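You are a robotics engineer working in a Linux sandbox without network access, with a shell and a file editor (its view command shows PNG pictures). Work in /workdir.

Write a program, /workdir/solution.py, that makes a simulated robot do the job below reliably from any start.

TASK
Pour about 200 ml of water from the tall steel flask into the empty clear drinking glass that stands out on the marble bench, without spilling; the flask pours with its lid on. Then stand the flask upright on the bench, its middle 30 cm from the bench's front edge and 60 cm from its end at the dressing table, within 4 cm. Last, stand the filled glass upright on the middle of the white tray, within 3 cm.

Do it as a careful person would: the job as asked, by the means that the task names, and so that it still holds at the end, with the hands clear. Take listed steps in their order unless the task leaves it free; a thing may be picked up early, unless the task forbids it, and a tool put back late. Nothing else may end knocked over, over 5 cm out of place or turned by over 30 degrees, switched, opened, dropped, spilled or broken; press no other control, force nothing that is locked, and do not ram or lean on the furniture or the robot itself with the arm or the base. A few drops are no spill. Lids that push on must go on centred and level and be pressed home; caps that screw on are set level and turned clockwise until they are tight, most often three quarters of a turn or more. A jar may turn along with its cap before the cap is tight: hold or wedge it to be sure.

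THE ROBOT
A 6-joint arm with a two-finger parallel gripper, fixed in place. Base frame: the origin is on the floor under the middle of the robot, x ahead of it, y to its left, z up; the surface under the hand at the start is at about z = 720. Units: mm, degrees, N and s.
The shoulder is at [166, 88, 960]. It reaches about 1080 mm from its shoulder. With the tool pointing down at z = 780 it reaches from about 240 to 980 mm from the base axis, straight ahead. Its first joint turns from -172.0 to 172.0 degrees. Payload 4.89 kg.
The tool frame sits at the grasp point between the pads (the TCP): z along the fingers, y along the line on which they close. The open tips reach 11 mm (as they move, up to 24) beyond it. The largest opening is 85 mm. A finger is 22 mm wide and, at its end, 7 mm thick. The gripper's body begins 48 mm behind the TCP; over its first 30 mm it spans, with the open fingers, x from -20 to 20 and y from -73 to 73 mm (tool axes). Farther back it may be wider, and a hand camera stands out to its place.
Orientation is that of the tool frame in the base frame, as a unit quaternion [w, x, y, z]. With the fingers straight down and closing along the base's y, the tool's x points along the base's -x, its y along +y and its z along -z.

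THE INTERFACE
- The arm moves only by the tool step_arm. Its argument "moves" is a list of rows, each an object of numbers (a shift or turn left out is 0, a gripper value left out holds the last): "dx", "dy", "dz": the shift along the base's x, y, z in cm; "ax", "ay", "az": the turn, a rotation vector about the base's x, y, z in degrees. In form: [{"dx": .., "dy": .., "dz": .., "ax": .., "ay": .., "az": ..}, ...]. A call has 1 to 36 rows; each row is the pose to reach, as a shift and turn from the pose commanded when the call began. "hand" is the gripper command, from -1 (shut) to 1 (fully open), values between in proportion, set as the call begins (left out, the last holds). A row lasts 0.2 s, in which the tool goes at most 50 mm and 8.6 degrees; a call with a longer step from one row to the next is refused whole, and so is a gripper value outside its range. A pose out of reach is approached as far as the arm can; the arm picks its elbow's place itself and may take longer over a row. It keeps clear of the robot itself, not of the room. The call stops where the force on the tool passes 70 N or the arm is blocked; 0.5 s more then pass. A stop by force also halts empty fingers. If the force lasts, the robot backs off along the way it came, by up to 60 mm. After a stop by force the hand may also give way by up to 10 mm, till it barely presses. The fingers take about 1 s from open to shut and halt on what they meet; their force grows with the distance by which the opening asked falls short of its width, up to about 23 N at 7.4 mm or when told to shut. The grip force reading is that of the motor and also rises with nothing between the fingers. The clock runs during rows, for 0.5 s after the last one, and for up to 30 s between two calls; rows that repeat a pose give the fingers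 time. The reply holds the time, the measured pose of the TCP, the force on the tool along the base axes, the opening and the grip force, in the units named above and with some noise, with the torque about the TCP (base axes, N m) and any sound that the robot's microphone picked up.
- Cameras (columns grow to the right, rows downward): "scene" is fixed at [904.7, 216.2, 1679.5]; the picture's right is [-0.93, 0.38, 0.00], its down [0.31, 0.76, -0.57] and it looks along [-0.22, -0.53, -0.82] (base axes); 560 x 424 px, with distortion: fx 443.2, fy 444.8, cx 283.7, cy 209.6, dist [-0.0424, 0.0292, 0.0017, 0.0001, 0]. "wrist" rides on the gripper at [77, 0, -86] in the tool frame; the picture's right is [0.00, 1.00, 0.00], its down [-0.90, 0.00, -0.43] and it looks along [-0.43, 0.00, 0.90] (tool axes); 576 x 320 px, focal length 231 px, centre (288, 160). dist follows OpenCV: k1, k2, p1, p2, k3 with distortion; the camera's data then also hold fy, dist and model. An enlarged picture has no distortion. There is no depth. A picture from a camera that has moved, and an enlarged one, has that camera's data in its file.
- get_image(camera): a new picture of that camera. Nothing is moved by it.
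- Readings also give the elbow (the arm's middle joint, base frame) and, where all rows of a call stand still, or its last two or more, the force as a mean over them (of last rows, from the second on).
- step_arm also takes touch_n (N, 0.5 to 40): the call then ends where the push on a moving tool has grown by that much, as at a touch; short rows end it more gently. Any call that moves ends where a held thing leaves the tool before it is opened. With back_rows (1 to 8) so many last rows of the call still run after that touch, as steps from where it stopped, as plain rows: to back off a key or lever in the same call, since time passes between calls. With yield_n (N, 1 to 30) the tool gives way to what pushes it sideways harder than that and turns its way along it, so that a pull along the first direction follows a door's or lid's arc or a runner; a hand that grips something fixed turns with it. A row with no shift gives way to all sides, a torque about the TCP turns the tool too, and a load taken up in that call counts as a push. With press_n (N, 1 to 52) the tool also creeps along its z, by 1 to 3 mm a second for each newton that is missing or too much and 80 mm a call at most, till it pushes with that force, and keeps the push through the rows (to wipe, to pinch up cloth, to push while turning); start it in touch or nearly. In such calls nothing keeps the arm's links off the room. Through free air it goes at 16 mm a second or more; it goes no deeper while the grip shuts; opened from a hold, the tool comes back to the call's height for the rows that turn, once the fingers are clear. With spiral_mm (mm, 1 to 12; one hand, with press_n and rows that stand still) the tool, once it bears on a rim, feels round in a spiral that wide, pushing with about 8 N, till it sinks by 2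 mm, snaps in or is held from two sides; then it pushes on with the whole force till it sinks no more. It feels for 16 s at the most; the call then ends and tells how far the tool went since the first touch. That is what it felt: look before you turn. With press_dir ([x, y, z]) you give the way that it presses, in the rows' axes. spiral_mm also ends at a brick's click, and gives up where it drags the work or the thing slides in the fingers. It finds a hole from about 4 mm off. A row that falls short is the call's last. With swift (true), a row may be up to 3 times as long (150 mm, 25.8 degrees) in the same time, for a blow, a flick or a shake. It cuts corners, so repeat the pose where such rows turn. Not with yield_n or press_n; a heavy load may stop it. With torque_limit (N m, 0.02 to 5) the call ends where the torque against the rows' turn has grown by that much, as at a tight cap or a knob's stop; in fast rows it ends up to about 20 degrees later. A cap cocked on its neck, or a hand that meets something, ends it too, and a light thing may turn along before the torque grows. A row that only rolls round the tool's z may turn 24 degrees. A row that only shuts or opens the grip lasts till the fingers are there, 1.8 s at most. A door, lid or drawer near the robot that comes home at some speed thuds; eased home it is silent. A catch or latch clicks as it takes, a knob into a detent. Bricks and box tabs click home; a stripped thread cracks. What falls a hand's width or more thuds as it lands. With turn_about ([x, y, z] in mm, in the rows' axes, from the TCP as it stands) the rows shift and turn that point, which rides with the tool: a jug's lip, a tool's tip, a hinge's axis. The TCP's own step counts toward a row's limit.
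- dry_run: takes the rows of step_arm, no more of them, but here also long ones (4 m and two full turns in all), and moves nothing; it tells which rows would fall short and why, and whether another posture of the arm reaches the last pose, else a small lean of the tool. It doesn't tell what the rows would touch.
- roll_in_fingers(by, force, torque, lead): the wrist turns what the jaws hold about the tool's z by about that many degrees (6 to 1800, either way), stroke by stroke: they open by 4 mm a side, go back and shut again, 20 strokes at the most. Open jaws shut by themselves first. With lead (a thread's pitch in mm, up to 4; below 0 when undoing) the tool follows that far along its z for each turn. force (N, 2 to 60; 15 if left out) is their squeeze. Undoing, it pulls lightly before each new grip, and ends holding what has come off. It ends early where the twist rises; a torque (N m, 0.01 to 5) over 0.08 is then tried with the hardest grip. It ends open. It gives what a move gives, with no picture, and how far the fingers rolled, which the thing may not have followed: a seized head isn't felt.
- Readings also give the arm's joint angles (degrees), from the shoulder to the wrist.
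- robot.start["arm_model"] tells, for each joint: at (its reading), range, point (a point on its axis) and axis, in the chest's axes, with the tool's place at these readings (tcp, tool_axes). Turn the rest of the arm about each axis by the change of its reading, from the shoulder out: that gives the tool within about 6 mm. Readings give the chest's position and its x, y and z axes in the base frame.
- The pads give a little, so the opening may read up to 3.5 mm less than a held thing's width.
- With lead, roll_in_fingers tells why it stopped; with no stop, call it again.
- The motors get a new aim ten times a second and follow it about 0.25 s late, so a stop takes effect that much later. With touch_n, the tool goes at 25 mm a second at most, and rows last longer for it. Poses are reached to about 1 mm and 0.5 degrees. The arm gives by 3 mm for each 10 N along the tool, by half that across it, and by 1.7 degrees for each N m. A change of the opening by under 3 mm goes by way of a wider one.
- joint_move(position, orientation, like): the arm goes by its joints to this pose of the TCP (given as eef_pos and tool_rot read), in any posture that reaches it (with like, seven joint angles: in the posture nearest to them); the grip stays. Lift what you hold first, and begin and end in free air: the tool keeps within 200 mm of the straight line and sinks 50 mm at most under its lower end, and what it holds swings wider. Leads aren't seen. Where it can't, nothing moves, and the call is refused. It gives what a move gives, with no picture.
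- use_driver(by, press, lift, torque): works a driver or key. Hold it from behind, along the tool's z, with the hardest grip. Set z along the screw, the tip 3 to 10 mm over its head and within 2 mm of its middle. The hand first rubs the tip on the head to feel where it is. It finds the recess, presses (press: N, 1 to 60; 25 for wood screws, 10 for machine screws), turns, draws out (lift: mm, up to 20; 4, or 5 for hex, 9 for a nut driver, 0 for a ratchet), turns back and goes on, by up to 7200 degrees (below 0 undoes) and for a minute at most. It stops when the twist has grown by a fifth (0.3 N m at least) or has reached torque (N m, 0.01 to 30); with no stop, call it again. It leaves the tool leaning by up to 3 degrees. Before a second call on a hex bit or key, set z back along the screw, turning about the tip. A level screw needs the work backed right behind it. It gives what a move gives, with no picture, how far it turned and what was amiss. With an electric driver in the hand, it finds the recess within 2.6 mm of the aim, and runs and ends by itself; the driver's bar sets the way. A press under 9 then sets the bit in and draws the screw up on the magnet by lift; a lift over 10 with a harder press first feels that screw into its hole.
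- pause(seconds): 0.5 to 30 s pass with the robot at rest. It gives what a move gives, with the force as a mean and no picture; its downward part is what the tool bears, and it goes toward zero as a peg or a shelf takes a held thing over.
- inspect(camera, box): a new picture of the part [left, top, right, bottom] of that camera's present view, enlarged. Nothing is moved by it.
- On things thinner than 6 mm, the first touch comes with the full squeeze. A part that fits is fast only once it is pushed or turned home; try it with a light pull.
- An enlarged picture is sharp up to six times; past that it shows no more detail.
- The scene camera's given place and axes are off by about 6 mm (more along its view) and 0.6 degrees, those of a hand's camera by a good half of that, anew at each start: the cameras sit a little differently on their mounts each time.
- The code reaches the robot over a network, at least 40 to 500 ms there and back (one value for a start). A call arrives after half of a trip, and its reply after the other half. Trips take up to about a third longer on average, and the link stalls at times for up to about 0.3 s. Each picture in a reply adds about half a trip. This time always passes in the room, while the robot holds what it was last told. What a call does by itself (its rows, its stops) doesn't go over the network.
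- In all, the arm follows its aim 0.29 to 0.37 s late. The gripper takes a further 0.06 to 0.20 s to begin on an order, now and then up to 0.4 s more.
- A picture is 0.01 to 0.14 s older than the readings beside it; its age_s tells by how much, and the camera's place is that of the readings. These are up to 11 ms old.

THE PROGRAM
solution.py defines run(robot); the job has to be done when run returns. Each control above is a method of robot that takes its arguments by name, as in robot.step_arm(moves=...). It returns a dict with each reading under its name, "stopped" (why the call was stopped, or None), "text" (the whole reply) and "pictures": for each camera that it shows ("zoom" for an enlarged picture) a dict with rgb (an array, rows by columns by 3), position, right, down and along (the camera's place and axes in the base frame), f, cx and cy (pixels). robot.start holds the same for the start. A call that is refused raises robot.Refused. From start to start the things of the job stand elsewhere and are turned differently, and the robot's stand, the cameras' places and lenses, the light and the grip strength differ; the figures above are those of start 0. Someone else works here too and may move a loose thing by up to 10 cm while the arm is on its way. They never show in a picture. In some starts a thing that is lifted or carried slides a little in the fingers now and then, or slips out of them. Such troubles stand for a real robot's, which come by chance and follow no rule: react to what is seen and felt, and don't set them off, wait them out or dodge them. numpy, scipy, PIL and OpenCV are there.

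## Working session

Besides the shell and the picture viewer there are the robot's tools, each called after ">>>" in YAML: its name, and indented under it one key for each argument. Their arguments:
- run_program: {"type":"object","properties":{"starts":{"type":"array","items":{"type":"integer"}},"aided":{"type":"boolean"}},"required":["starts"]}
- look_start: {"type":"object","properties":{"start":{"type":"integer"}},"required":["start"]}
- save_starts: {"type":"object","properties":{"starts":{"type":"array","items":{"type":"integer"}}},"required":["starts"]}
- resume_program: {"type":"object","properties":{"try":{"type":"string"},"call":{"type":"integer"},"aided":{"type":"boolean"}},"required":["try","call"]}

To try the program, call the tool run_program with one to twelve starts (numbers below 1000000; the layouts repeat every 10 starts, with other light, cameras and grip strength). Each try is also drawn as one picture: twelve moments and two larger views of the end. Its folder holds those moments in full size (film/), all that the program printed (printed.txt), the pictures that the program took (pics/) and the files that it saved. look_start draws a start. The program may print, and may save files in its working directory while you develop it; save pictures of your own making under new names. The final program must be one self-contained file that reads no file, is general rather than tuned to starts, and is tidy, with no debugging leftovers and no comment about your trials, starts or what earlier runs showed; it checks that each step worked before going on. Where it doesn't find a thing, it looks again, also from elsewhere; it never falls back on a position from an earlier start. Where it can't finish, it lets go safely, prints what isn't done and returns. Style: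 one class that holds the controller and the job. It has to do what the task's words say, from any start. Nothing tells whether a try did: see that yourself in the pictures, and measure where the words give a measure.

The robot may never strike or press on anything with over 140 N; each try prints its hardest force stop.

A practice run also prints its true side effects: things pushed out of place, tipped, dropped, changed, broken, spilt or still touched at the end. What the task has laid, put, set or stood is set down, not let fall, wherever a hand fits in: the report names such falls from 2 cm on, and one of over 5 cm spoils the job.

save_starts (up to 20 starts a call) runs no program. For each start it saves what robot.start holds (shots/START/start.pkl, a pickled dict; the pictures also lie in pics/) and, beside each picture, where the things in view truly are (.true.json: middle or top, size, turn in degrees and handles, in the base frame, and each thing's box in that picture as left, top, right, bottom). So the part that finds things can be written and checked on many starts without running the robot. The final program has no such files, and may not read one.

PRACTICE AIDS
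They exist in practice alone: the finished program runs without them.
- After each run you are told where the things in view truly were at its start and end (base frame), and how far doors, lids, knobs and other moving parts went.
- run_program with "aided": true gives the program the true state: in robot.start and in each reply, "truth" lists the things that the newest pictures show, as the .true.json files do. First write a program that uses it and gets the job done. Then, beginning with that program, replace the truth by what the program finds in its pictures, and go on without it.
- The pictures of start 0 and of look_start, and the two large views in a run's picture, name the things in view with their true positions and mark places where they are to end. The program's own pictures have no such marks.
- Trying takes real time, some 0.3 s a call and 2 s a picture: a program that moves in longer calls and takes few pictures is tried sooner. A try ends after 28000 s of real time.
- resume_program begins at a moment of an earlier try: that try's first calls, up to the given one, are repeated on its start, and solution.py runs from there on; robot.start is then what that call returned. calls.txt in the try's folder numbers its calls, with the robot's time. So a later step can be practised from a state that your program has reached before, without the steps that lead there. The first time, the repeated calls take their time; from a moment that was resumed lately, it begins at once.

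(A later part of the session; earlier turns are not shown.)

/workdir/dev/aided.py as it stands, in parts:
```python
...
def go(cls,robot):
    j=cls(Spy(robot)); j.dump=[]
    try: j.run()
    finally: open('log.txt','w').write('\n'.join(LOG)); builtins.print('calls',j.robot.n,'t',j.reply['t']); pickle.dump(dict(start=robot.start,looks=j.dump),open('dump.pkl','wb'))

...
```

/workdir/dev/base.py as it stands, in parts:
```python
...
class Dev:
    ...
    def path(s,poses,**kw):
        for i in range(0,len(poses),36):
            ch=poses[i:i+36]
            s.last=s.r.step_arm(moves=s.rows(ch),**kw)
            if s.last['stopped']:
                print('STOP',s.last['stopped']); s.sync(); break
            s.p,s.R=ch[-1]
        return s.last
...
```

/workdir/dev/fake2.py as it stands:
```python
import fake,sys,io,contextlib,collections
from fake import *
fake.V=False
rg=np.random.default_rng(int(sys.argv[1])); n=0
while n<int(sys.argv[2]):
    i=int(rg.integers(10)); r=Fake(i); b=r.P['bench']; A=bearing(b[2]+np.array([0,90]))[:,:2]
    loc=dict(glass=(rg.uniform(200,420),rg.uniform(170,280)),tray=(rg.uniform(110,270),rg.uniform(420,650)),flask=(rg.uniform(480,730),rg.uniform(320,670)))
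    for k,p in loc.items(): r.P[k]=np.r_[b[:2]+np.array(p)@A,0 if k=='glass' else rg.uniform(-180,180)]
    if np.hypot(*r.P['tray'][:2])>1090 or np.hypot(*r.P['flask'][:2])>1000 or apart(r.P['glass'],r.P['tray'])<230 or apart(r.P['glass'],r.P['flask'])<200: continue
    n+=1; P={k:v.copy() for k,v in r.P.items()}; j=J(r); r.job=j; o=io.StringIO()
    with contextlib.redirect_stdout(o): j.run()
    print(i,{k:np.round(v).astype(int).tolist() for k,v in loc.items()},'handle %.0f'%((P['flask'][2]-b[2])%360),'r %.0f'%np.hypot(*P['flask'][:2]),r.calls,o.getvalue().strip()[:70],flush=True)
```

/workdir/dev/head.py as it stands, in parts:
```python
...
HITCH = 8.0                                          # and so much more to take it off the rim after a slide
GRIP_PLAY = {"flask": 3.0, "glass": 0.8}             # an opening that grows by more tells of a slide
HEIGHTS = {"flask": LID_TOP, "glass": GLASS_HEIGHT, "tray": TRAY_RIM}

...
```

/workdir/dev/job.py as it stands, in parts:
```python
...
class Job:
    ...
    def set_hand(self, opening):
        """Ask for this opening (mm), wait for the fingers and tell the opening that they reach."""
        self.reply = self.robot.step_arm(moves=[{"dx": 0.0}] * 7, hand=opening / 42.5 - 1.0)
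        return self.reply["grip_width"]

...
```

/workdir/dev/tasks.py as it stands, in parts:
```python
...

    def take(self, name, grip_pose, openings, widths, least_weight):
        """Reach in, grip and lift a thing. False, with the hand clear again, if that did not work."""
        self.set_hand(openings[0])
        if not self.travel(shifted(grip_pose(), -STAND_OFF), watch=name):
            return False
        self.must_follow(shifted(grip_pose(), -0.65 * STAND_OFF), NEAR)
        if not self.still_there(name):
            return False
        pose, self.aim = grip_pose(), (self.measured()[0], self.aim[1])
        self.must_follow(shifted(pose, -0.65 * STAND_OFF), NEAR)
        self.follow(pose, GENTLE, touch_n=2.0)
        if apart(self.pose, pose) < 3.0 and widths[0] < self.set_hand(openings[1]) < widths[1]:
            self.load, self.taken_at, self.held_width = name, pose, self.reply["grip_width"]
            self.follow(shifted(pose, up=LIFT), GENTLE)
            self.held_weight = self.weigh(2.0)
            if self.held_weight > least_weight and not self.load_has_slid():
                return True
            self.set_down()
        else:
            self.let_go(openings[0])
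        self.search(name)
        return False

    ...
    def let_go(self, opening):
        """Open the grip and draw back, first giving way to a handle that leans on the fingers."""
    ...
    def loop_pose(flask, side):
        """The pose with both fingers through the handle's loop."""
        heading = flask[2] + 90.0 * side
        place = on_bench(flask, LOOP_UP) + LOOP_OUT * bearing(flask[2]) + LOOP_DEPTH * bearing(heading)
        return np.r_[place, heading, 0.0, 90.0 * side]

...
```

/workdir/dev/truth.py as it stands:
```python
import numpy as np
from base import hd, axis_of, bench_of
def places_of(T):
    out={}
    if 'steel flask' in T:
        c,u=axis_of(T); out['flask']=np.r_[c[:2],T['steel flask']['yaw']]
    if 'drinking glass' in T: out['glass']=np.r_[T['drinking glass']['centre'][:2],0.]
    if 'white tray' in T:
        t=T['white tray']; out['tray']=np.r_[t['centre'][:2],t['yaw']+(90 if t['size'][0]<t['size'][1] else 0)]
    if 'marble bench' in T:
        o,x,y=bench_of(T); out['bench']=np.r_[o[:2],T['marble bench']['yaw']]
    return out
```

```bash
cd /workdir/dev; sed -n 780,1180p final.py
```

```text
        pose, self.aim = grip_pose(), (self.measured()[0], self.aim[1])
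        self.must_follow(shifted(pose, -0.65 * STAND_OFF), NEAR)
        self.follow(pose, GENTLE, touch_n=2.0)
        if apart(self.pose, pose) < 3.0 and widths[0] < self.set_hand(openings[1]) < widths[1]:
            self.load, self.taken_at, self.held_width = name, pose, self.reply["grip_width"]
            self.follow(shifted(pose, up=LIFT), GENTLE)
            self.held_weight = self.weigh(2.0)
            if self.held_weight > least_weight and not self.load_has_slid():
                return True
            self.set_down()
        else:
            self.let_go(openings[0])
        self.search(name)
        return False

    def set_down(self):
        """Lower the load until it stands, and let go of it."""
        weight = self.weigh(1.0)
        if weight > 1.0:
            if self.load == "flask":                 # it may have swung in the fingers: bring it upright
                lever = 1000.0 * np.linalg.norm(self.reply["moment"][:2]) / weight
                lean = np.clip(LEAN_PER_MM * (UPRIGHT_LEVER - lever), 0.0, 7.0)
                self.follow(np.r_[self.pose[:5], self.side * (90.0 + lean)], GENTLE)
            self.follow(np.r_[self.pose[:2], self.taken_at[2] - 8.0, self.pose[3:]], CREEP, touch_n=0.6 * weight)
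            for _ in range(8):
                if self.weigh(1.0) < 0.4 * weight:
                    break
                self.follow(shifted(self.pose, up=-1.0), NEAR)
        self.let_go(55.0 if self.load == "flask" else 85.0)

    def put_back(self):
        (self.carry_glass if self.load == "glass" else self.travel)(shifted(self.taken_at, up=LIFT))
        self.set_down()

    def let_go(self, opening):
        """Open the grip and draw back, first giving way to a handle that leans on the fingers."""
        self.set_hand(opening)
        self.load = None
        self.follow(np.r_[self.pose[:5], 90.0 * round(self.pose[5] / 90.0)], GENTLE)
        across, ahead = turn_of(self.pose).apply([(1, 0, 0), (0, 0, 1)])
        clear, way = self.pose[:3] @ ahead - STAND_OFF, 0.0
        for _ in range(30):
            push = self.feel(1.0) @ across
            if abs(push) > 0.7 or way:
                step, way = np.sign(push if abs(push) > 0.7 else way), np.sign(push) * (abs(push) > 0.7)
                self.follow(self.pose + np.r_[2.0 * step * across, 0.0, 0.0, 0.0], NEAR)
            elif self.follow(shifted(self.pose, clear - self.pose[:3] @ ahead), GENTLE, touch_n=1.5):
                return
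        raise RuntimeError("the fingers do not come free")

    # ------------------------------------------------------------------ the flask

    @staticmethod
    def loop_pose(flask, side):
        """The pose with both fingers through the handle's loop."""
        heading = flask[2] + 90.0 * side
        place = on_bench(flask, LOOP_UP) + LOOP_OUT * bearing(flask[2]) + LOOP_DEPTH * bearing(heading)
        return np.r_[place, heading, 0.0, 90.0 * side]

    @staticmethod
    def push_poses(flask, turn, part, skew):
        """Poses in which the shut fingertips come up to the handle or the spout and push it round."""
        offset, out, up, half_width, stroke, walk = part
        way = np.sign(turn)
        angles = np.linspace(0.0, min(abs(turn), stroke), 12)
        radial, forward = (bearing(flask[2] + offset + way * (angles + a)) for a in (0.0, 90.0))
        walked = np.cumsum(walk[0] * radial + walk[1] * forward, 0) * np.radians(angles[1])
        tips = on_bench(flask, up) + walked - walked[0] + out * radial - half_width * forward
        headings = heading_of(forward) + way * skew
        return np.c_[tips - 24.0 * bearing(headings), headings, 0 * angles, 0 * angles + 90.0 * way]

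    def plan_push(self, turn):
        """The margin, the part and the skew of the best stroke that turns the flask that way."""
        plans = []
        for part, skew in itertools.product(PUSH_PARTS, (20.0, 10.0, 30.0, 40.0)):
            poses = self.push_poses(self.places["flask"], turn, part, skew)
            plans.append((min(self.margin(poses, spare="flask"),
                              self.route(self.pose, shifted(poses[0], -STAND_OFF))[0]), part, skew))
        return max(plans, key=lambda plan: min(plan[0], 2 * SAFE))

    def turn_flask(self, turn):
        _, part, skew = self.plan_push(turn)
        self.set_hand(0.0)
        if self.travel(shifted(self.push_poses(self.places["flask"], turn, part, skew)[0], -STAND_OFF), "flask"):
            poses = self.push_poses(self.places["flask"], turn, part, skew)
            self.must_follow(shifted(poses[0], -0.6 * STAND_OFF), NEAR)
            self.follow(poses, GENTLE, touch_n=12.0)
            self.must_follow(shifted(self.pose, -0.8 * STAND_OFF), NEAR)
            self.places["flask"] = self.places["flask"] + (0.0, 0.0, wrap(self.pose[3] - poses[0, 3]))
            self.set_hand(85.0)
            self.search("flask")

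    def plan_hook(self, to_pour, least=SAFE):
        """The side from which to take the flask, and by how much it has to be turned first."""
        plans = []
        for turn, side in itertools.product(sorted(range(-150, 151, 10), key=abs), (1, -1)):
            cost = 20.0 + 0.5 * abs(turn) if turn else 0.0
            if plans and max(plans)[0] >= 2 * SAFE - cost:
                break
            place = self.places["flask"] + (0.0, 0.0, turn)
            pose = self.loop_pose(place, side)
            room = self.take_margin(pose, "flask", place, side)
            if room >= least and turn:
                room = min(room, 2 * self.plan_push(turn)[0])
            if room >= least:
                room = min(room, 2 * SAFE, 2 * self.plan_stand(pose, side)[0])
            if room >= least and (not to_pour or self.plan_pour(pose, side)[0] >= least):
                plans.append((room - cost, side, turn))
        if not plans and least <= TIGHT:
            raise RuntimeError("the flask's handle cannot be reached")
        return max(plans)[1:] if plans else self.plan_hook(to_pour, TIGHT)

    def take_flask(self, to_pour):
        for _ in range(10):
            self.side, turn = self.plan_hook(to_pour)
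            if turn:
                self.turn_flask(turn + np.sign(turn) * 5.0)
            elif self.take("flask", lambda: self.loop_pose(self.places["flask"], self.side),
                           (55.0, 85.0), (68.0, 82.0), 6.0):
                return
        raise RuntimeError("the flask could not be taken")

    def flask_goal(self):
        along, inward = bearing(self.bench[2] + np.array([0, 90]))[:, :2]
        return self.bench[:2] + FLASK_PLACE[0] * along + FLASK_PLACE[1] * inward

    def plan_stand(self, start, side):
        """The margin and the place for the flask at its goal, best with the handle away from the glass."""
        goal, plans = self.flask_goal(), []
        away = unit(goal - self.places["glass"][:2])
        for give in (0.0, 22.0):
            for heading in HEADINGS[::2]:
                handle = bearing(heading)[:2]
                place = np.r_[goal + give * away - FLASK_MIDDLE_OUT * handle, heading]
                room = self.put_margin(start, self.loop_pose(place, side), "flask", place, side)
                plans.append((room + 4.0 * handle @ away, room, place))
            best = max(plans, key=lambda plan: plan[0])
            if best[1] >= SAFE:
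                break
        return best[1:]

    def stand_flask(self):
        """Stand the flask at its goal, and see that it is there."""
        for _ in range(4):
            if self.load == "flask":
                place = self.plan_stand(self.pose, self.side)[1]
                if not self.travel(shifted(self.loop_pose(place, self.side), up=LIFT), watch="glass"):
                    continue
                self.places["flask"] = place
                self.set_down()
            self.still_there("flask")
            place = self.places["flask"]
            if apart(place[:2] + FLASK_MIDDLE_OUT * bearing(place[2])[:2], self.flask_goal()) < 28.0:
                return
            self.take_flask(to_pour=False)
        raise RuntimeError("the flask does not stay at its place")

    # ------------------------------------------------------------------ pouring

    def pour_poses(self, heading, side, tilts, lip=None):
        """Poses that keep the lip (tool frame) over the glass, and bring it down as the flask tilts."""
        lip = (-LIP_FROM_TCP[0], -side * LIP_FROM_TCP[1], -14.0) if lip is None else lip
        tilts = np.atleast_1d(tilts)
        poses = np.zeros((len(tilts), 6)) + (0.0, 0.0, 0.0, heading, 0.0, 0.0)
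        poses[:, 5] = side * (90.0 - tilts)
        heights = GLASS_HEIGHT + np.interp(tilts, (0, 66, 70), (325, 40, 22))
        poses[:, :3] = (on_bench(self.places["glass"]) - 8.0 * bearing(heading + 90.0 * side)
                        + heights[:, None] * UP - turn_of(poses).apply(lip))
        return poses

    def rim_in_sight(self, pose, side):
        """The share of the glass's rim that the scene camera sees past the arm and the flask."""
        rim = on_bench(self.places["glass"], GLASS_HEIGHT) + GLASS_RADIUS * bearing(HEADINGS)
        spheres = self.robot_spheres("scene", pose, "flask", side)
        return 1.0 - self.hidden(np.array(self.scene["position"]), rim, *spheres).mean()

    def plan_pour(self, start, side):
        """The worth and the heading of the best pour: with room, and the glass in the scene camera's sight."""
        plans = [(-np.inf, 0.0)]
        for heading in HEADINGS:
            poses = self.pour_poses(heading, side, np.linspace(0.0, 88.0, 12))
            over = self.margin(poses, "flask", side, spare="glass")
            if over > 0:
                room = min(over, self.route(start, poses[0], "flask", side)[0])
                sight = self.rim_in_sight(poses[0], side) + 2 * self.rim_in_sight(poses[9], side)
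                plans.append((room + sight * min(2.0 * (over - SAFE), 20.0) * (room >= SAFE), heading))
        return max(plans)

    def felt_lip(self):
        """The lip in the commanded tool frame, from how the hand sags and where the load's weight acts."""
        place, turn = self.measured()
        force, moment = (np.array(self.reply[key]) for key in ("contact_force", "moment"))
        lever = 1000.0 * np.cross(force, moment) / (force @ force)
        depth = np.clip(lever @ turn.apply(UP) - 7.0, -32.0, 2.0)
        lip = place + turn.apply((-LIP_FROM_TCP[0], -self.side * LIP_FROM_TCP[1], depth))
        return self.aim[1].inv().apply(lip - self.aim[0])

    def pour(self):
        for _ in range(6):
            if self.load != "flask":
                self.take_flask(to_pour=True)
            worth, heading = self.plan_pour(self.pose, self.side)
            if worth < TIGHT:
                raise RuntimeError("there is no room to pour")
            self.travel(self.pour_poses(heading, self.side, 0.0)[0])
            if self.spout_over_glass():
                try:
                    self.must_follow(self.pour_poses(heading, self.side, np.linspace(0.0, DRY_TILT, 13)), TILTING)
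                    if self.run_water(heading):
                        return
                finally:
                    tilts = np.linspace(self.tilt_of(self.pose), 0.0, 13)
                    self.must_follow(self.pose + self.pour_poses(heading, self.side, tilts)
                                     - self.pour_poses(heading, self.side, tilts[0]), TILTING)
            if self.load_has_slid():
                self.put_back()
            self.search("glass")
        raise RuntimeError("the spout does not stay over the glass")

    def spout_over_glass(self):
        """Whether the flask is still fast in the fingers, and the glass where it was, as far as it can be seen."""
        old, new = self.places["glass"], self.look_again("glass", ("scene",))
        if new is None or self.load_has_slid():
            return False
        self.places["glass"] = new if apart(new, old) > 6.0 else old
        return apart(new, old) < 10.0

    def tilt_of(self, pose):
        return 90.0 - self.side * pose[5]

    def run_water(self, heading):
        """Tilt on by small steps until the flask has lost the water's weight. False if a thing moves."""
        def tilt_to(tilt, speed):
            tilts = np.linspace(self.tilt_of(self.pose), tilt, 5)[1:]
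            self.must_follow(self.pour_poses(heading, self.side, tilts, lip), speed)

        def weigh_poured(seconds):
            self.weigh(3.0)
            self.poured = (self.full_weight - self.weigh(seconds)) * ML_PER_NEWTON

        self.weigh(3.0)
        weight, lip = self.weigh(20.0), self.felt_lip()
        self.full_weight = self.full_weight or weight
        tilt = max(np.degrees(np.arctan(3.13 + 0.26 * (17.7 - weight))) - 2.0, DRY_TILT)
        reached, lags = 0.0, []                      # the hand sags behind the tilt asked for, and not evenly
        for _ in range(4):
            while self.poured < POUR_ML - 10.0:
                if tilt > 92.0:
                    raise RuntimeError(f"the flask gave only {self.poured:.0f} ml")
                lip = 0.6 * lip + 0.4 * self.felt_lip()
                if not self.spout_over_glass():
                    return False
                tilt_to(tilt, (3.0, 0.5))
                weigh_poured(5.0 if self.poured < POUR_ML / 2 else 10.0)
                lags.append(tilt - self.tilt_of(pose_of(*self.measured())))
                reached = max(reached, tilt - lags[-1])
                tilt = reached + np.mean(lags) + np.clip((POUR_ML - self.poured) / ML_PER_DEGREE, 0.15, 1.0)
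            tilt_to(DRY_TILT, (5.0, 1.0))
            weigh_poured(20.0)
            if self.poured > POUR_ML - 15.0:
                break
        return True

    # ------------------------------------------------------------------ the glass

    @staticmethod
    def glass_pose(place, heading, pitch, height):
        return np.r_[on_bench(place, height), heading, pitch, 0.0]

    def plan_serve(self, start):
        """The margin and the pose for setting the glass, gripped as in start, on the tray's middle."""
        tray, plans = self.places["tray"], []
        for give in (0.0, 18.0):                     # a tray at the end of the arm's reach is served a little short
            place = tray - give * bearing(heading_of(tray))
            for heading in HEADINGS:
                pose = self.glass_pose(place, heading, start[4], start[2] - BENCH_Z + TRAY_FLOOR)
                room = self.put_margin(start, pose, "glass", place)
                plans.append((room - 0.03 * abs(wrap(heading - start[3])), room, pose))
            best = max(plans, key=lambda plan: plan[0])
            if best[1] >= TIGHT:
                break
        return min(best[1], TIGHT) if give else best[1], best[2]

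    def take_glass(self):
        for _ in range(6):
            self.still_there("tray")
            plans = []
            for grip in GLASS_GRIPS:
                poses = [self.glass_pose(self.places["glass"], heading, *grip) for heading in HEADINGS]
                takes = [(self.take_margin(pose, "glass", self.places["glass"]), pose) for pose in poses]
                outward = heading_of(self.places["tray"])
                takes.sort(key=lambda take: 0.03 * abs(wrap(take[1][3] - outward)) - take[0])
                plans += [(min(room, self.plan_serve(pose)[0]), pose[3], *grip) for room, pose in takes[:6:2]]
                room, *grip = max(plans, key=lambda plan: plan[0])
                if room >= SAFE:
                    break
            if room < TIGHT:
                raise RuntimeError("there is no room to carry the glass to the tray")
            if self.take("glass", lambda: self.glass_pose(self.places["glass"], *grip), (85.0, 0.0), (58.0, 76.0), 1.2):
                return
        raise RuntimeError("the glass could not be taken")

    def off_tray(self):
        """How far the hand is outside the tray's edge; below 0 inside it."""
        tray = self.places["tray"]
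        return (np.abs(bearing(tray[2] + np.array([0, 90]))[:, :2] @ (self.pose[:2] - tray[:2])) - TRAY_HALF).max()

    def glass_can_stand(self):
        """Whether the held glass is low over the bench or the tray's floor, with its foot clear of the rim."""
        return self.pose[2] < self.taken_at[2] + 2 * LIFT and not OVER_RIM[0] < self.off_tray() < OVER_RIM[1]

    def move_glass(self, pose):
        """Move the held glass a short way. False if it slides in the fingers or meets something."""
        for _ in range(3):
            arrived = self.follow(pose, (5.0, 1.5), touch_n=2.0)
            if self.load_has_slid() or not arrived and np.linalg.norm(self.feel(1.0) + self.held_weight * UP) > 1.0:
                return False
            if arrived:
                return True
        return False

    def carry_glass(self, end):
        """Carry the glass to the pose. False if it slides: it then only goes on or back to where it can stand."""
        room, legs = self.route(self.pose, end, "glass")
        if room < TIGHT:
            raise RuntimeError("there is no free way for the glass")
        path = np.vstack(legs)
        stretch = np.cumsum(np.linalg.norm(np.diff(path, axis=0), axis=1)) // 20.0
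        ahead, behind, slides = list(path[1:][np.r_[np.diff(stretch) > 0, True]]), [path[0]], 0
        while ahead and not (slides and self.glass_can_stand()):
            if self.move_glass(shifted(ahead[0], up=HITCH * min(slides, 2))):
                behind.append(ahead.pop(0))
                continue
            slides += 1
            if slides > 5:
                raise RuntimeError("the glass does not stay fast in the fingers")
            self.held_width = self.set_hand(0.0)
            if slides == 1 and self.off_tray() > 15.0:       # its foot is not yet on the rim
                ahead = behind[::-1]
            if slides <= 2 and not self.glass_can_stand():
                self.follow(shifted(self.pose, up=HITCH), GENTLE)
        return not slides

    def bring_glass(self):
        """Carry the glass over the tray's middle, or as far as it stays fast in the fingers."""
        for _ in range(5):
            pose = self.plan_serve(self.taken_at)[1]
            if not self.carry_glass(np.r_[pose[:2], self.pose[2], pose[3:]]):
                return
            old, tray = self.places["tray"], self.look_again("tray")
            if tray is None:
                self.carry_glass(shifted(self.taken_at, up=LIFT))
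                return
            self.places["tray"] = tray
            if apart(tray, old) < 6.0:
                return
        raise RuntimeError("the tray does not stay in its place")

    def serve_glass(self):
        """Stand the glass on the middle of the tray, with a new grip after each slide, and see that it is there."""
        for _ in range(12):
            self.take_glass()
            self.bring_glass()
            self.places["glass"] = np.r_[self.pose[:2], 0.0]
            self.set_down()
            self.search("glass")
            self.still_there("tray")
            if apart(self.places["glass"], self.places["tray"]) < 24.0:
                return
        raise RuntimeError("the glass does not get to the middle of the tray")

    # ------------------------------------------------------------------ the job

    def clear_away(self):
        """Put back what the hand still holds, and lift the hand clear."""
        if self.load:
            self.put_back()
        if self.pose is not None and self.pose[2] < TRAVEL_Z:
            if not self.follow(np.r_[self.pose[:2], TRAVEL_Z, self.pose[3:]], NEAR, touch_n=4.0):
                raise RuntimeError("it catches on something")

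    def run(self):
        steps = [("finding the things", self.survey), ("pouring the water", self.pour),
                 ("standing the flask at its place", self.stand_flask),
                 ("standing the glass on the tray", self.serve_glass),
                 ("checking the flask's place", self.stand_flask)]
        try:
            while steps:
                steps[0][1]()
                steps.pop(0)
            print(f"Done: {self.poured:.0f} ml poured, the flask at its place, the glass on the tray.")
        except (RuntimeError, self.robot.Refused) as trouble:
            print(f"Stopped, because {trouble}. Not done: {', '.join(text for text, _ in steps)}.")
        try:
            self.clear_away()
        except (RuntimeError, self.robot.Refused) as trouble:
            print(f"The hand is not clear, because {trouble}.")


def run(robot):
    Job(robot).run()
```

```bash
cd /workdir/dev; cat mk.sh; cat aided.py; grep -n "58.0, 76.0\|68.0, 82.0" *.py; grep -n "GLASS_GRIPS =" -A2 head.py; tail -5 finding.py; head -3 tasks.py
```

```text
cd /workdir/dev; cat head.py motion.py look.py vision.py finding.py tasks.py > job.py; grep -v "# DEBUG" job.py > final.py; awk "length>120{print FILENAME\": \"FNR}" final.py
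import sys,time,pickle; sys.path.insert(0,'/workdir/dev')
import numpy as np
from job import *
from truth import places_of
from base import flask_pose
np.set_printoptions(precision=1,suppress=True,linewidth=200)
import builtins
LOG=[]
def print(*a): LOG.append(' '.join(str(x) for x in a))
def T_of(r):
    t=r.get('truth') or []
    if isinstance(t,dict): t=t['things']
    return {x['name']:x for x in t}
class Spy:
    def __init__(s,robot): s.r=robot; s.start=robot.start; s.Refused=robot.Refused; s.T=T_of(robot.start); s.n=0; s.fresh={}
    def __getattr__(s,name):
        f=getattr(s.r,name)
        def g(**k):
            r=f(**k); s.n+=1
            assert s.n<900
            if r.get('pictures'): s.fresh=T_of(r); s.T.update(s.fresh)
            if name in('step_arm','pause','joint_move'):
                o={a:b for a,b in k.items() if a not in('moves','like','position','orientation')}
                print(f"#{s.n} t{r['t']:.0f} {name}",len(k.get('moves',[])) or '',o or '','p',r['eef_pos'],'F',r.get('mean force',r['contact_force']),'M',r['moment'],'w',r['grip_width'],'q5 %.0f q6 %.0f'%tuple(r['joint angles'][5:]),('STOP '+r['stopped'][:70]) if r['stopped'] else '',r.get('sound') or r.get('sounds') or '')
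                s.text=r['text']; s.q=r['joint angles']
            return r
        return g
class Logged(Job):
    dump=None
    def look(s,name=None,cameras=('wrist','scene')):
        V=Job.look(s,name,cameras)
        for v in V: v['id']=s.robot.n
        if s.dump is not None:
            s.dump.append(dict(name=name,near=None if name is None else s.places[name].copy(),pose=s.pose.copy(),load=s.load,side=s.side,width=s.reply['grip_width'],measured=s.measured(),pics=s.raw[-len(cameras):],T=dict(s.robot.T),n=s.robot.n))
        T=s.robot.T
        if 'steel flask' in T:
            f=T['steel flask']; msg=f"      look {name}: flask {places_of(T)['flask']} tilt {f['tilt']}"
            if s.load=='flask' and 'flask lid' in T:
                o,R=flask_pose(T); tip=o+R@[-75,0,291]; p,Rt=s.measured(); g=np.array(T['drinking glass']['centre'])
                d=tip-g-[0,0,66]; msg+=f" real tilt {np.degrees(np.arccos(R[2,2])):.1f} cmd {90-abs(s.pose[5]):.1f} tip(tool) {Rt.inv().apply(tip-p)} tip-rim: along {d@bearing(s.pose[3]+90*s.side):.1f} side {d@bearing(s.pose[3]):.1f} up {d[2]:.1f} poured {s.poured:.0f}"
            g=T.get('drinking glass',{}); print(msg,'glass',g.get('centre'),g.get('tilt'))
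        return V
    def find(s,name,views,near=None):
        t=time.process_time(); p=Job.find(s,name,views,near); T=places_of(s.robot.T)
        print('      find',name,p,'near',near,'score %.2f/%.2f'%s.debug[0][:2],'cpu %.1f'%(time.process_time()-t),('err',p-T[name]) if name in T and p is not None else '')
        return p
    def calibrate(s,v):
        Job.calibrate(s,v); n=np.linalg.norm(s.debug[1],axis=1); print('      cal',len(n),np.median(n).round(2),s.mounts,'bench',s.bench)
    def follow(s,poses,speed,**k):
        ok=Job.follow(s,poses,speed,**k)
        if not ok and not s.reply['stopped']: print('SHORT of',np.atleast_2d(poses)[-1],'model',s.arm_shape(np.atleast_2d(poses)[-1])[0],'real',s.robot.q,s.robot.text[:600])
        return ok
    def view_of(s,camera,picture):
        s.raw=getattr(s,'raw',[])[-1:]+[(camera,picture)]
        return s.make_view(camera,picture)
    def make_view(s,camera,picture): return Job.view_of(s,camera,picture)
for n in 'plan_hook plan_pour plan_stand plan_serve plan_push take set_down carry_glass bring_glass glass_can_stand search still_there spout_over_glass put_back'.split():
    def mk(n,f):
        def g(s,*a,**k):
            plan=n.startswith('plan'); d=getattr(s,'depth',0); s.depth=d+plan
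            if n in('take','set_down','search'): print('>>',n,a[:1])
            try: r=f(s,*a,**k)
            finally: s.depth=d
            if d==0 and (n!='plan_serve' or s.load): print('<<',n,r)
            return r
        return g
    setattr(Logged,n,mk(n,getattr(Job,n)))
class Aided(Logged):
    def make_view(s,camera,picture): return {}
    def calibrate(s,v): pass
    def find_bench(s,v): s.bench=places_of(s.robot.T)['bench']; return True
    def find(s,name,v,near=None): return places_of(s.robot.T)[name]
def go(cls,robot):
    j=cls(Spy(robot)); j.dump=[]
    try: j.run()
    finally: open('log.txt','w').write('\n'.join(LOG)); builtins.print('calls',j.robot.n,'t',j.reply['t']); pickle.dump(dict(start=robot.start,looks=j.dump),open('dump.pkl','wb'))

class Moved(Logged):
    """Wrong beliefs stand for things that were moved."""
    blind=None
    def nudge(s,name,blind=False):
        if name+str(blind) in s.done: return
        s.done.add(name+str(blind)); d=bearing(s.rg.uniform(0,360) if name!='tray' else heading_of(s.places[name])+s.rg.uniform(90,270))[:2]*s.rg.uniform(30,100)
        s.places[name]=s.places[name]+np.r_[d,0 if name=='glass' else s.rg.uniform(-15,15)]; s.blind=name if blind else None
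        print('!! NUDGE',name,d,blind)
    def survey(s):
        Logged.survey(s); s.rg=np.random.default_rng(int(abs(s.places['flask'][0])*1e4)); s.done=set(); s.late=s.rg.random()<.5
        s.nudge('flask',s.late)
        if not s.late: s.nudge('glass')
    def still_there(s,name):
        if s.blind==name: s.blind=None; return True
        return Logged.still_there(s,name)
    def take_glass(s):
        if s.late: s.nudge('glass',True)
        return Logged.take_glass(s)
    def bring_glass(s):
        s.nudge('tray'); return Logged.bring_glass(s)
final.py:898:                           (55.0, 85.0), (68.0, 82.0), 6.0):
final.py:1078:            if self.take("glass", lambda: self.glass_pose(self.places["glass"], *grip), (85.0, 0.0), (58.0, 76.0), 1.2):
job.py:901:                           (55.0, 85.0), (68.0, 82.0), 6.0):
job.py:1081:            if self.take("glass", lambda: self.glass_pose(self.places["glass"], *grip), (85.0, 0.0), (58.0, 76.0), 1.2):
tasks.py:146:                           (55.0, 85.0), (68.0, 82.0), 6.0):
tasks.py:326:            if self.take("glass", lambda: self.glass_pose(self.places["glass"], *grip), (85.0, 0.0), (58.0, 76.0), 1.2):
41:GLASS_GRIPS = ((15.0, 64.0), (0.0, 74.0), (30.0, 70.0))       # pitch of the hand, height of the grip
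42-TRAY_HALF, TRAY_RIM, TRAY_FLOOR = (151.0, 118.0), 16.0, 4.0
43-OVER_RIM = (-55.0, 42.0)                             # so far from the tray's edge, the glass may meet the rim
        starts = [best_around(np.r_[xy, 0.0], blurs[0], HEADINGS)[2] for xy in self.candidates(name, views, near)]
        fits = [refined(place) for place in starts + ([] if near is None else [near])]
        self.debug = sorted(fits, key=lambda fit: -fit[0])  # DEBUG
        score, sight, place = max(fits, key=lambda fit: fit[0])
        return place if score > 0.08 + 0.12 * sight else None
    # ------------------------------------------------------------------ taking up and setting down

    def grip_margin(self, pose, name, place, side=None):
```

```bash
cd /workdir/dev; python3 - <<'E'
import re
h=open('head.py').read()
h=h.replace('''GRIP_PLAY = {"flask": 3.0, "glass": 0.8}             # an opening that grows by more tells of a slide
''','''OPENINGS = {"flask": (55.0, 85.0), "glass": (85.0, 0.0)}          # asked for to reach in, and to grip
GRIP_WIDTHS = {"flask": (68.0, 82.0), "glass": (58.0, 76.0)}      # least and most of a good grip
GRIP_PLAY = {"flask": 3.0, "glass": 0.8}             # an opening that grows by more tells of a slide
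LEAST_WEIGHT = {"flask": 6.0, "glass": 1.2}
''')
open('head.py','w').write(h)
t=open('tasks.py').read()
def rep(a,b):
    global t
    assert t.count(a)==1,a
    t=t.replace(a,b)
rep('''    def take(self, name, grip_pose, openings, widths, least_weight):
        """Reach in, grip and lift a thing. False, with the hand clear again, if that did not work."""
        self.set_hand(openings[0])
''','''    def take(self, name, grip_pose):
        """Reach in, grip and lift a thing. False, with the hand clear again, if that did not work."""
        (loose, tight), (least, most) = OPENINGS[name], GRIP_WIDTHS[name]
        self.set_hand(loose)
''')
rep("widths[0] < self.set_hand(openings[1]) < widths[1]","least < self.set_hand(tight) < most")
rep("self.held_weight > least_weight","self.held_weight > LEAST_WEIGHT[name]")
rep("self.let_go(openings[0])","self.let_go(loose)")
rep('''self.let_go(55.0 if self.load == "flask" else 85.0)''','''self.let_go(OPENINGS[self.load][0])''')
rep('''            elif self.take("flask", lambda: self.loop_pose(self.places["flask"], self.side),
                           (55.0, 85.0), (68.0, 82.0), 6.0):''','''            elif self.take("flask", lambda: self.loop_pose(self.places["flask"], self.side)):''')
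rep(''', (85.0, 0.0), (58.0, 76.0), 1.2):''','''):''')
rep('''            self.held_width = self.set_hand(0.0)
''','''            self.held_width = self.set_hand(0.0)
            if self.held_width < GRIP_WIDTHS["glass"][0]:    # it has left the fingers
                break
''')
open('tasks.py','w').write('\n'+t)
E
sh mk.sh; grep -n "\.take\b\|take(" fake*.py slip.py aided.py; cat > /workdir/solution.py <<'E'
import sys; sys.path.insert(0,'/workdir/dev'); import aided
def run(robot): aided.go(aided.Logged, robot)
E
timeout 400 python3 fake2.py 7 6 2>&1 | tail -12
```

```text
9 {'glass': [397, 255], 'tray': [146, 489], 'flask': [698, 322]} handle 152 r 863 10 Stopped, because the bench was not found. Not done: finding the things
6 {'glass': [303, 203], 'tray': [155, 479], 'flask': [591, 497]} handle 313 r 865 10 Stopped, because the bench was not found. Not done: finding the things
8 {'glass': [337, 279], 'tray': [144, 457], 'flask': [633, 335]} handle 140 r 745 10 Stopped, because the bench was not found. Not done: finding the things
7 {'glass': [303, 271], 'tray': [211, 538], 'flask': [604, 407]} handle 339 r 710 11 Stopped, because the bench was not found. Not done: finding the things
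9 {'glass': [244, 211], 'tray': [111, 611], 'flask': [519, 414]} handle 49 r 831 10 Stopped, because the bench was not found. Not done: finding the things
6 {'glass': [386, 240], 'tray': [229, 441], 'flask': [615, 498]} handle 85 r 863 10 Stopped, because the bench was not found. Not done: finding the things
```

```bash
cd /workdir/dev; grep -n "find_bench" fake*.py; sed -i 's/\(def find_bench(s,v[a-z]*): *\)return \(.*\)$/\1s.bench=\2; return True/' fake.py; grep -n "find_bench" fake*.py; timeout 500 python3 fake2.py 7 6 2>&1 | tail -12
```

```text
fake.py:34:    def find_bench(s,v): s.bench=s.robot.P["bench"]; return True
fake.py:34:    def find_bench(s,v): s.bench=s.robot.P["bench"]; return True
9 {'glass': [397, 255], 'tray': [146, 489], 'flask': [698, 322]} handle 152 r 863 10 Stopped, because the bench was not found. Not done: finding the things
6 {'glass': [303, 203], 'tray': [155, 479], 'flask': [591, 497]} handle 313 r 865 10 Stopped, because the bench was not found. Not done: finding the things
8 {'glass': [337, 279], 'tray': [144, 457], 'flask': [633, 335]} handle 140 r 745 10 Stopped, because the bench was not found. Not done: finding the things
7 {'glass': [303, 271], 'tray': [211, 538], 'flask': [604, 407]} handle 339 r 710 11 Stopped, because the bench was not found. Not done: finding the things
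9 {'glass': [244, 211], 'tray': [111, 611], 'flask': [519, 414]} handle 49 r 831 10 Stopped, because the bench was not found. Not done: finding the things
6 {'glass': [386, 240], 'tray': [229, 441], 'flask': [615, 498]} handle 85 r 863 10 Stopped, because the bench was not found. Not done: finding the things
```

>>> run_program:
  starts: [75,73]
  aided: true

```text
start 75: the program ran to its end; ended at 556 s after 188 calls; force stops 0; side effects: none; picture: runs/040_start75/film.png
truly, at the start (base frame, mm): steel flask middle [871.0, -251.0, 866.0], turned 156.0 degrees; drinking glass middle [478.0, -28.0, 786.0], turned 171.0 degrees; marble bench top [600.0, -295.0, 720.0], turned -90.0 degrees; white tray middle [821.0, 78.0, 729.0], turned -147.0 degrees
truly, at the end (base frame, mm): steel flask middle [502.0, -298.0, 866.0], turned 175.0 degrees; drinking glass middle [822.0, 77.0, 790.0], turned 130.0 degrees; marble bench top [600.0, -295.0, 720.0], turned -90.0 degrees; white tray middle [821.0, 78.0, 729.0], turned -147.0 degrees; flask lid middle [517.0, -299.0, 1012.0], turned 175.0 degrees
Done: 214 ml poured, the flask at its place, the glass on the tray.
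calls 188 t 549.8

start 73: the program ran to its end; ended at 469 s after 165 calls; force stops 0; side effects: none; picture: runs/040_start73/film.png
truly, at the start (base frame, mm): steel flask middle [636.0, -682.0, 866.0], turned -170.0 degrees; drinking glass middle [660.0, -290.0, 786.0], turned 6.0 degrees; marble bench top [605.0, -527.0, 720.0], turned -135.0 degrees; white tray middle [998.0, -433.0, 729.0], turned -150.0 degrees
truly, at the end (base frame, mm): steel flask middle [538.0, -472.0, 866.0], turned -118.0 degrees; drinking glass middle [996.0, -434.0, 790.0], turned 16.0 degrees; marble bench top [605.0, -527.0, 720.0], turned -135.0 degrees; white tray middle [998.0, -433.0, 729.0], turned -150.0 degrees; flask lid middle [545.0, -458.0, 1012.0], turned -118.0 degrees
Done: 204 ml poured, the flask at its place, the glass on the tray.
calls 165 t 464.6
```

```bash
cd /workdir/dev; cat fake.py fake2.py err.py
```

```text
import sys,time; sys.path.insert(0,'/workdir/dev')
import numpy as np, job
from job import *
from base import load_shot
from truth import places_of
np.set_printoptions(precision=0,suppress=True,linewidth=200)
class Fake:
    class Refused(Exception): pass
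    def __init__(s,i):
        s.start,T=load_shot(i); s.P=places_of(T); s.p=np.array(s.start['eef_pos']); w,x,y,z=s.start['tool_rot']; s.R=Rotation.from_quat([x,y,z,w]); s.w=85; s.t=0; s.lost=0; s.calls=0
    def rep(s,**k):
        x,y,z,w=s.R.as_quat(); j=s.job; W=0; s.calls+=1
        if j.load and s.p[2]>j.taken_at[2]+8: W=17.7-s.lost if j.load=='flask' else 3.5
        if j.load=='flask':
            tilt=90-abs(j.pose[5]); s.lost=max(s.lost,(tilt-75)*.7)
        return dict(eef_pos=s.p,tool_rot=[w,x,y,z],contact_force=[0,0,-W],moment=[0,0,0],grip_width=s.w,stopped=None,**k)
    def step_arm(s,moves,hand=None,**k):
        A=np.array([[m.get(k,0) for k in ('dx','dy','dz','ax','ay','az')] for m in moves]); assert 1<=len(A)<=36
        P=np.vstack([[0,0,0],A[:,:3]*10]); R=Rotation.from_rotvec(np.vstack([[0,0,0],A[:,3:]]),degrees=True)
        assert np.linalg.norm(np.diff(P,axis=0),axis=1).max()<=50 and np.degrees((R[1:]*R[:-1].inv()).magnitude()).max()<=8.6
        s.p=s.p+P[-1]; s.R=R[-1]*s.R; s.t+=.2*len(A)+.5
        if hand is not None:
            s.w=(hand+1)*42.5
            if s.w>80 and abs(s.p[2]-932)<1: s.w=75
            if s.w<5 and s.p[2]<850: s.w=68
        return s.rep()
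    def joint_move(s,position,orientation,like):
        s.p=np.array(position); w,x,y,z=orientation; s.R=Rotation.from_quat([x,y,z,w]); return s.rep(**{'joint angles':like})
    def pause(s,seconds): s.t+=seconds; return s.rep()
class J(Job):
    def look(s,name=None,cameras=0): return []
    def look_again(s,name,cameras=0): return s.places[name]
    def calibrate(s,v): pass
    def find_bench(s,v): s.bench=s.robot.P["bench"]; return True
    def find(s,name,v,near=None): return s.robot.P[name].copy() if s.places[name] is None else s.places[name]
    def felt_lip(s): return np.array([-154,-s.side*81,-14.])
for n in 'plan_hook plan_pour plan_stand plan_serve plan_push'.split():
    def mk(n,f):
        def g(s,*a,**k):
            s.depth=getattr(s,'depth',0)+1; t=time.time(); r=f(s,*a,**k); s.depth-=1
            if s.depth==0 and V and (n!='plan_serve' or s.load): print('   ',n,'%.1fs'%(time.time()-t),[x if isinstance(x,tuple) else np.round(x).tolist() for x in r])
            return r
        return g
    setattr(J,n,mk(n,getattr(Job,n)))
V=True
if __name__=='__main__':
    a=sys.argv[1:]
    if a[0]=='rand':
        V=False; rg=np.random.default_rng(int(a[1]))
        for k in range(int(a[2])):
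            i=k%20; r=Fake(i); n=rg.choice(['flask','glass','tray']); d=bearing(rg.uniform(0,360))[:2]*rg.uniform(40,100); r.P[n][:2]+=d; r.P[n][2]+=rg.uniform(-20,20)
            print(i,n,d,end=' '); j=J(r); r.job=j; j.run()
    else:
      for i in map(int,a):
        r=Fake(i); j=J(r); r.job=j; t=time.time(); print(i); j.run(); print('    sim %.0f s, %d calls, cpu %.1f'%(r.t,r.calls,time.time()-t))
import fake,sys,io,contextlib,collections
from fake import *
fake.V=False
rg=np.random.default_rng(int(sys.argv[1])); n=0
while n<int(sys.argv[2]):
    i=int(rg.integers(10)); r=Fake(i); b=r.P['bench']; A=bearing(b[2]+np.array([0,90]))[:,:2]
    loc=dict(glass=(rg.uniform(200,420),rg.uniform(170,280)),tray=(rg.uniform(110,270),rg.uniform(420,650)),flask=(rg.uniform(480,730),rg.uniform(320,670)))
    for k,p in loc.items(): r.P[k]=np.r_[b[:2]+np.array(p)@A,0 if k=='glass' else rg.uniform(-180,180)]
    if np.hypot(*r.P['tray'][:2])>1090 or np.hypot(*r.P['flask'][:2])>1000 or apart(r.P['glass'],r.P['tray'])<230 or apart(r.P['glass'],r.P['flask'])<200: continue
    n+=1; P={k:v.copy() for k,v in r.P.items()}; j=J(r); r.job=j; o=io.StringIO()
    with contextlib.redirect_stdout(o): j.run()
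    print(i,{k:np.round(v).astype(int).tolist() for k,v in loc.items()},'handle %.0f'%((P['flask'][2]-b[2])%360),'r %.0f'%np.hypot(*P['flask'][:2]),r.calls,o.getvalue().strip()[:70],flush=True)
import numpy as np,sys
# flask x y yaw, bench x y yaw, glass x y, tray x y
def hd(a): a=np.radians(a); return np.array([np.cos(a),np.sin(a)])
for l in sys.stdin:
    n,fx,fy,fa,bx,by,ba,gx,gy,tx,ty=map(float,l.split()); x,y=hd(ba),hd(ba+90); goal=np.array([bx,by])-5*x-90*y
    m=np.array([fx,fy]); print(int(n),'flask box middle %.0f, axis %.0f mm; glass %.0f mm'%(np.linalg.norm(m-goal),np.linalg.norm(m-15.3*hd(fa)-goal),np.hypot(gx-tx,gy-ty)))
```

```bash
cd /workdir/dev; sed -i 's/def look(s,name=None,cameras=0): return \[\]/def look(s,name=None,cameras=0): return [0]/' fake.py; (timeout 550 python3 fake2.py 7 14 > f7.txt 2>&1 &) ; (timeout 550 python3 fake2.py 8 14 > f8.txt 2>&1 &); cat > /workdir/solution.py <<'E'
import sys; sys.path.insert(0,'/workdir/dev'); import aided
def run(robot): aided.go(aided.Moved, robot)
E
```

```text
(no output)
```

>>> run_program:
  starts: [70,71,72,74,76,77,78,79]
  aided: true

```text
start 70: the program ran to its end; ended at 511 s after 211 calls; force stops 0; side effects: none; picture: runs/041_start70/film.png
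truly, at the start (base frame, mm): steel flask middle [631.0, -515.0, 866.0], turned 167.0 degrees; drinking glass middle [739.0, -122.0, 786.0], turned -9.0 degrees; marble bench top [605.0, -456.0, 720.0], turned -135.0 degrees; white tray middle [1027.0, -339.0, 729.0], turned -152.0 degrees; flask lid middle [646.0, -519.0, 1012.0], turned 167.0 degrees
truly, at the end (base frame, mm): steel flask middle [536.0, -397.0, 866.0], turned -117.0 degrees; drinking glass middle [1027.0, -337.0, 790.0], turned -29.0 degrees; marble bench top [605.0, -456.0, 720.0], turned -135.0 degrees; white tray middle [1027.0, -338.0, 729.0], turned -152.0 degrees; flask lid middle [544.0, -383.0, 1012.0], turned -117.0 degrees
Done: 204 ml poured, the flask at its place, the glass on the tray.
calls 211 t 509.9

start 71: the program ran to its end; ended at 245 s after 90 calls; force stops 0; side effects: none; picture: runs/041_start71/film.png
truly, at the start (base frame, mm): steel flask middle [605.0, -434.0, 866.0], turned 165.0 degrees; drinking glass middle [698.0, -145.0, 786.0], turned 58.0 degrees; white tray middle [879.0, -300.0, 729.0], turned -134.0 degrees; flask lid middle [620.0, -438.0, 1012.0], turned 165.0 degrees
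truly, at the end (base frame, mm): steel flask middle [584.0, -454.0, 866.0], turned -164.0 degrees; drinking glass middle [698.0, -145.0, 786.0], turned 58.0 degrees; white tray middle [879.0, -300.0, 729.0], turned -134.0 degrees; flask lid middle [599.0, -449.0, 1012.0], turned -164.0 degrees
Stopped, because the arm was stopped on its way. Not done: pouring the water, standing the flask at its place, standing the glass on the tray, checking the flask's place.
calls 90 t 244.5

start 72: the program ran to its end; ended at 519 s after 215 calls; force stops 0; side effects: none; picture: runs/041_start72/film.png
truly, at the start (base frame, mm): steel flask middle [533.0, -567.0, 866.0], turned 136.0 degrees; drinking glass middle [629.0, -124.0, 786.0], turned -145.0 degrees; marble bench top [534.0, -456.0, 720.0], turned -135.0 degrees; white tray middle [838.0, -262.0, 729.0], turned 31.0 degrees; flask lid middle [544.0, -578.0, 1012.0], turned 136.0 degrees
truly, at the end (base frame, mm): steel flask middle [463.0, -383.0, 866.0], turned 134.0 degrees; drinking glass middle [837.0, -263.0, 790.0], turned -165.0 degrees; marble bench top [534.0, -456.0, 720.0], turned -135.0 degrees; white tray middle [838.0, -262.0, 729.0], turned 31.0 degrees; flask lid middle [474.0, -394.0, 1012.0], turned 134.0 degrees
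Done: 210 ml poured, the flask at its place, the glass on the tray.
calls 215 t 518.1

start 74: the program ran to its end; ended at 462 s after 188 calls; force stops 0; side effects: none; picture: runs/041_start74/film.png
truly, at the start (base frame, mm): steel flask middle [828.0, -388.0, 866.0], turned -124.0 degrees; drinking glass middle [530.0, -164.0, 786.0], turned 93.0 degrees; marble bench top [700.0, -395.0, 720.0], turned -90.0 degrees; white tray middle [907.0, 67.0, 729.0], turned -10.0 degrees
truly, at the end (base frame, mm): steel flask middle [603.0, -408.0, 866.0], turned -96.0 degrees; drinking glass middle [907.0, 67.0, 790.0], turned 133.0 degrees; marble bench top [700.0, -395.0, 720.0], turned -90.0 degrees; white tray middle [907.0, 67.0, 729.0], turned -10.0 degrees
Done: 204 ml poured, the flask at its place, the glass on the tray.
calls 188 t 460.6

start 76: the program ran to its end; ended at 574 s after 223 calls; force stops 0; side effects: none; picture: runs/041_start76/film.png
truly, at the start (base frame, mm): steel flask middle [824.0, -569.0, 866.0], turned -75.0 degrees; drinking glass middle [660.0, -117.0, 786.0], turned 101.0 degrees; marble bench top [605.0, -456.0, 720.0], turned -135.0 degrees; white tray middle [933.0, -270.0, 729.0], turned -131.0 degrees
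truly, at the end (base frame, mm): steel flask middle [546.0, -396.0, 866.0], turned -55.0 degrees; drinking glass middle [935.0, -268.0, 790.0], turned 82.0 degrees; marble bench top [605.0, -456.0, 720.0], turned -135.0 degrees; white tray middle [933.0, -270.0, 729.0], turned -131.0 degrees; flask lid middle [537.0, -383.0, 1012.0], turned -55.0 degrees
Done: 200 ml poured, the flask at its place, the glass on the tray.
calls 223 t 572.5

start 77: the program ran to its end; ended at 503 s after 185 calls; force stops 0; side effects: none; picture: runs/041_start77/film.png
truly, at the start (base frame, mm): steel flask middle [809.0, -357.0, 866.0], turned 138.0 degrees; drinking glass middle [507.0, 8.0, 786.0], turned 13.0 degrees; marble bench top [650.0, -245.0, 720.0], turned -90.0 degrees; white tray middle [910.0, 171.0, 729.0], turned -62.0 degrees; flask lid middle [821.0, -367.0, 1012.0], turned 138.0 degrees
truly, at the end (base frame, mm): steel flask middle [549.0, -244.0, 866.0], turned 175.0 degrees; drinking glass middle [909.0, 173.0, 790.0], turned 24.0 degrees; marble bench top [650.0, -245.0, 720.0], turned -90.0 degrees; white tray middle [910.0, 171.0, 729.0], turned -62.0 degrees; flask lid middle [565.0, -245.0, 1012.0], turned 175.0 degrees
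Done: 215 ml poured, the flask at its place, the glass on the tray.
calls 185 t 499.4

start 78: the program ran to its end; ended at 459 s after 186 calls; force stops 0; side effects: none; picture: runs/041_start78/film.png
truly, at the start (base frame, mm): steel flask middle [473.0, -631.0, 866.0], turned -119.0 degrees; drinking glass middle [671.0, -227.0, 786.0], turned 104.0 degrees; marble bench top [569.0, -562.0, 720.0], turned -135.0 degrees; white tray middle [945.0, -237.0, 729.0], turned -134.0 degrees; flask lid middle [481.0, -618.0, 1012.0], turned -119.0 degrees
truly, at the end (base frame, mm): steel flask middle [500.0, -496.0, 866.0], turned -135.0 degrees; drinking glass middle [946.0, -240.0, 790.0], turned 104.0 degrees; marble bench top [569.0, -562.0, 720.0], turned -135.0 degrees; white tray middle [945.0, -237.0, 729.0], turned -134.0 degrees
truly, parts that move: middle chest drawer slides from 0 (shut) to 343 (open) mm: 0 at the start, 0 to 0 on the way, 0 at the end
Done: 198 ml poured, the flask at its place, the glass on the tray.
calls 186 t 457.8

start 79: the program ran to its end; ended at 548 s after 208 calls; force stops 0; side effects: none; picture: runs/041_start79/film.png
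truly, at the start (base frame, mm): steel flask middle [879.0, 211.0, 866.0], turned 124.0 degrees; drinking glass middle [607.0, 185.0, 786.0], turned 94.0 degrees; marble bench top [845.0, 145.0, 720.0], turned -45.0 degrees; white tray middle [700.0, 557.0, 729.0], turned -83.0 degrees; flask lid middle [887.0, 199.0, 1012.0], turned 124.0 degrees
truly, at the end (base frame, mm): steel flask middle [767.0, 92.0, 866.0], turned 114.0 degrees; drinking glass middle [699.0, 562.0, 790.0], turned 125.0 degrees; white tray middle [700.0, 557.0, 729.0], turned -83.0 degrees; flask lid middle [773.0, 78.0, 1012.0], turned 114.0 degrees
Done: 201 ml poured, the flask at its place, the glass on the tray.
calls 208 t 547.1
```

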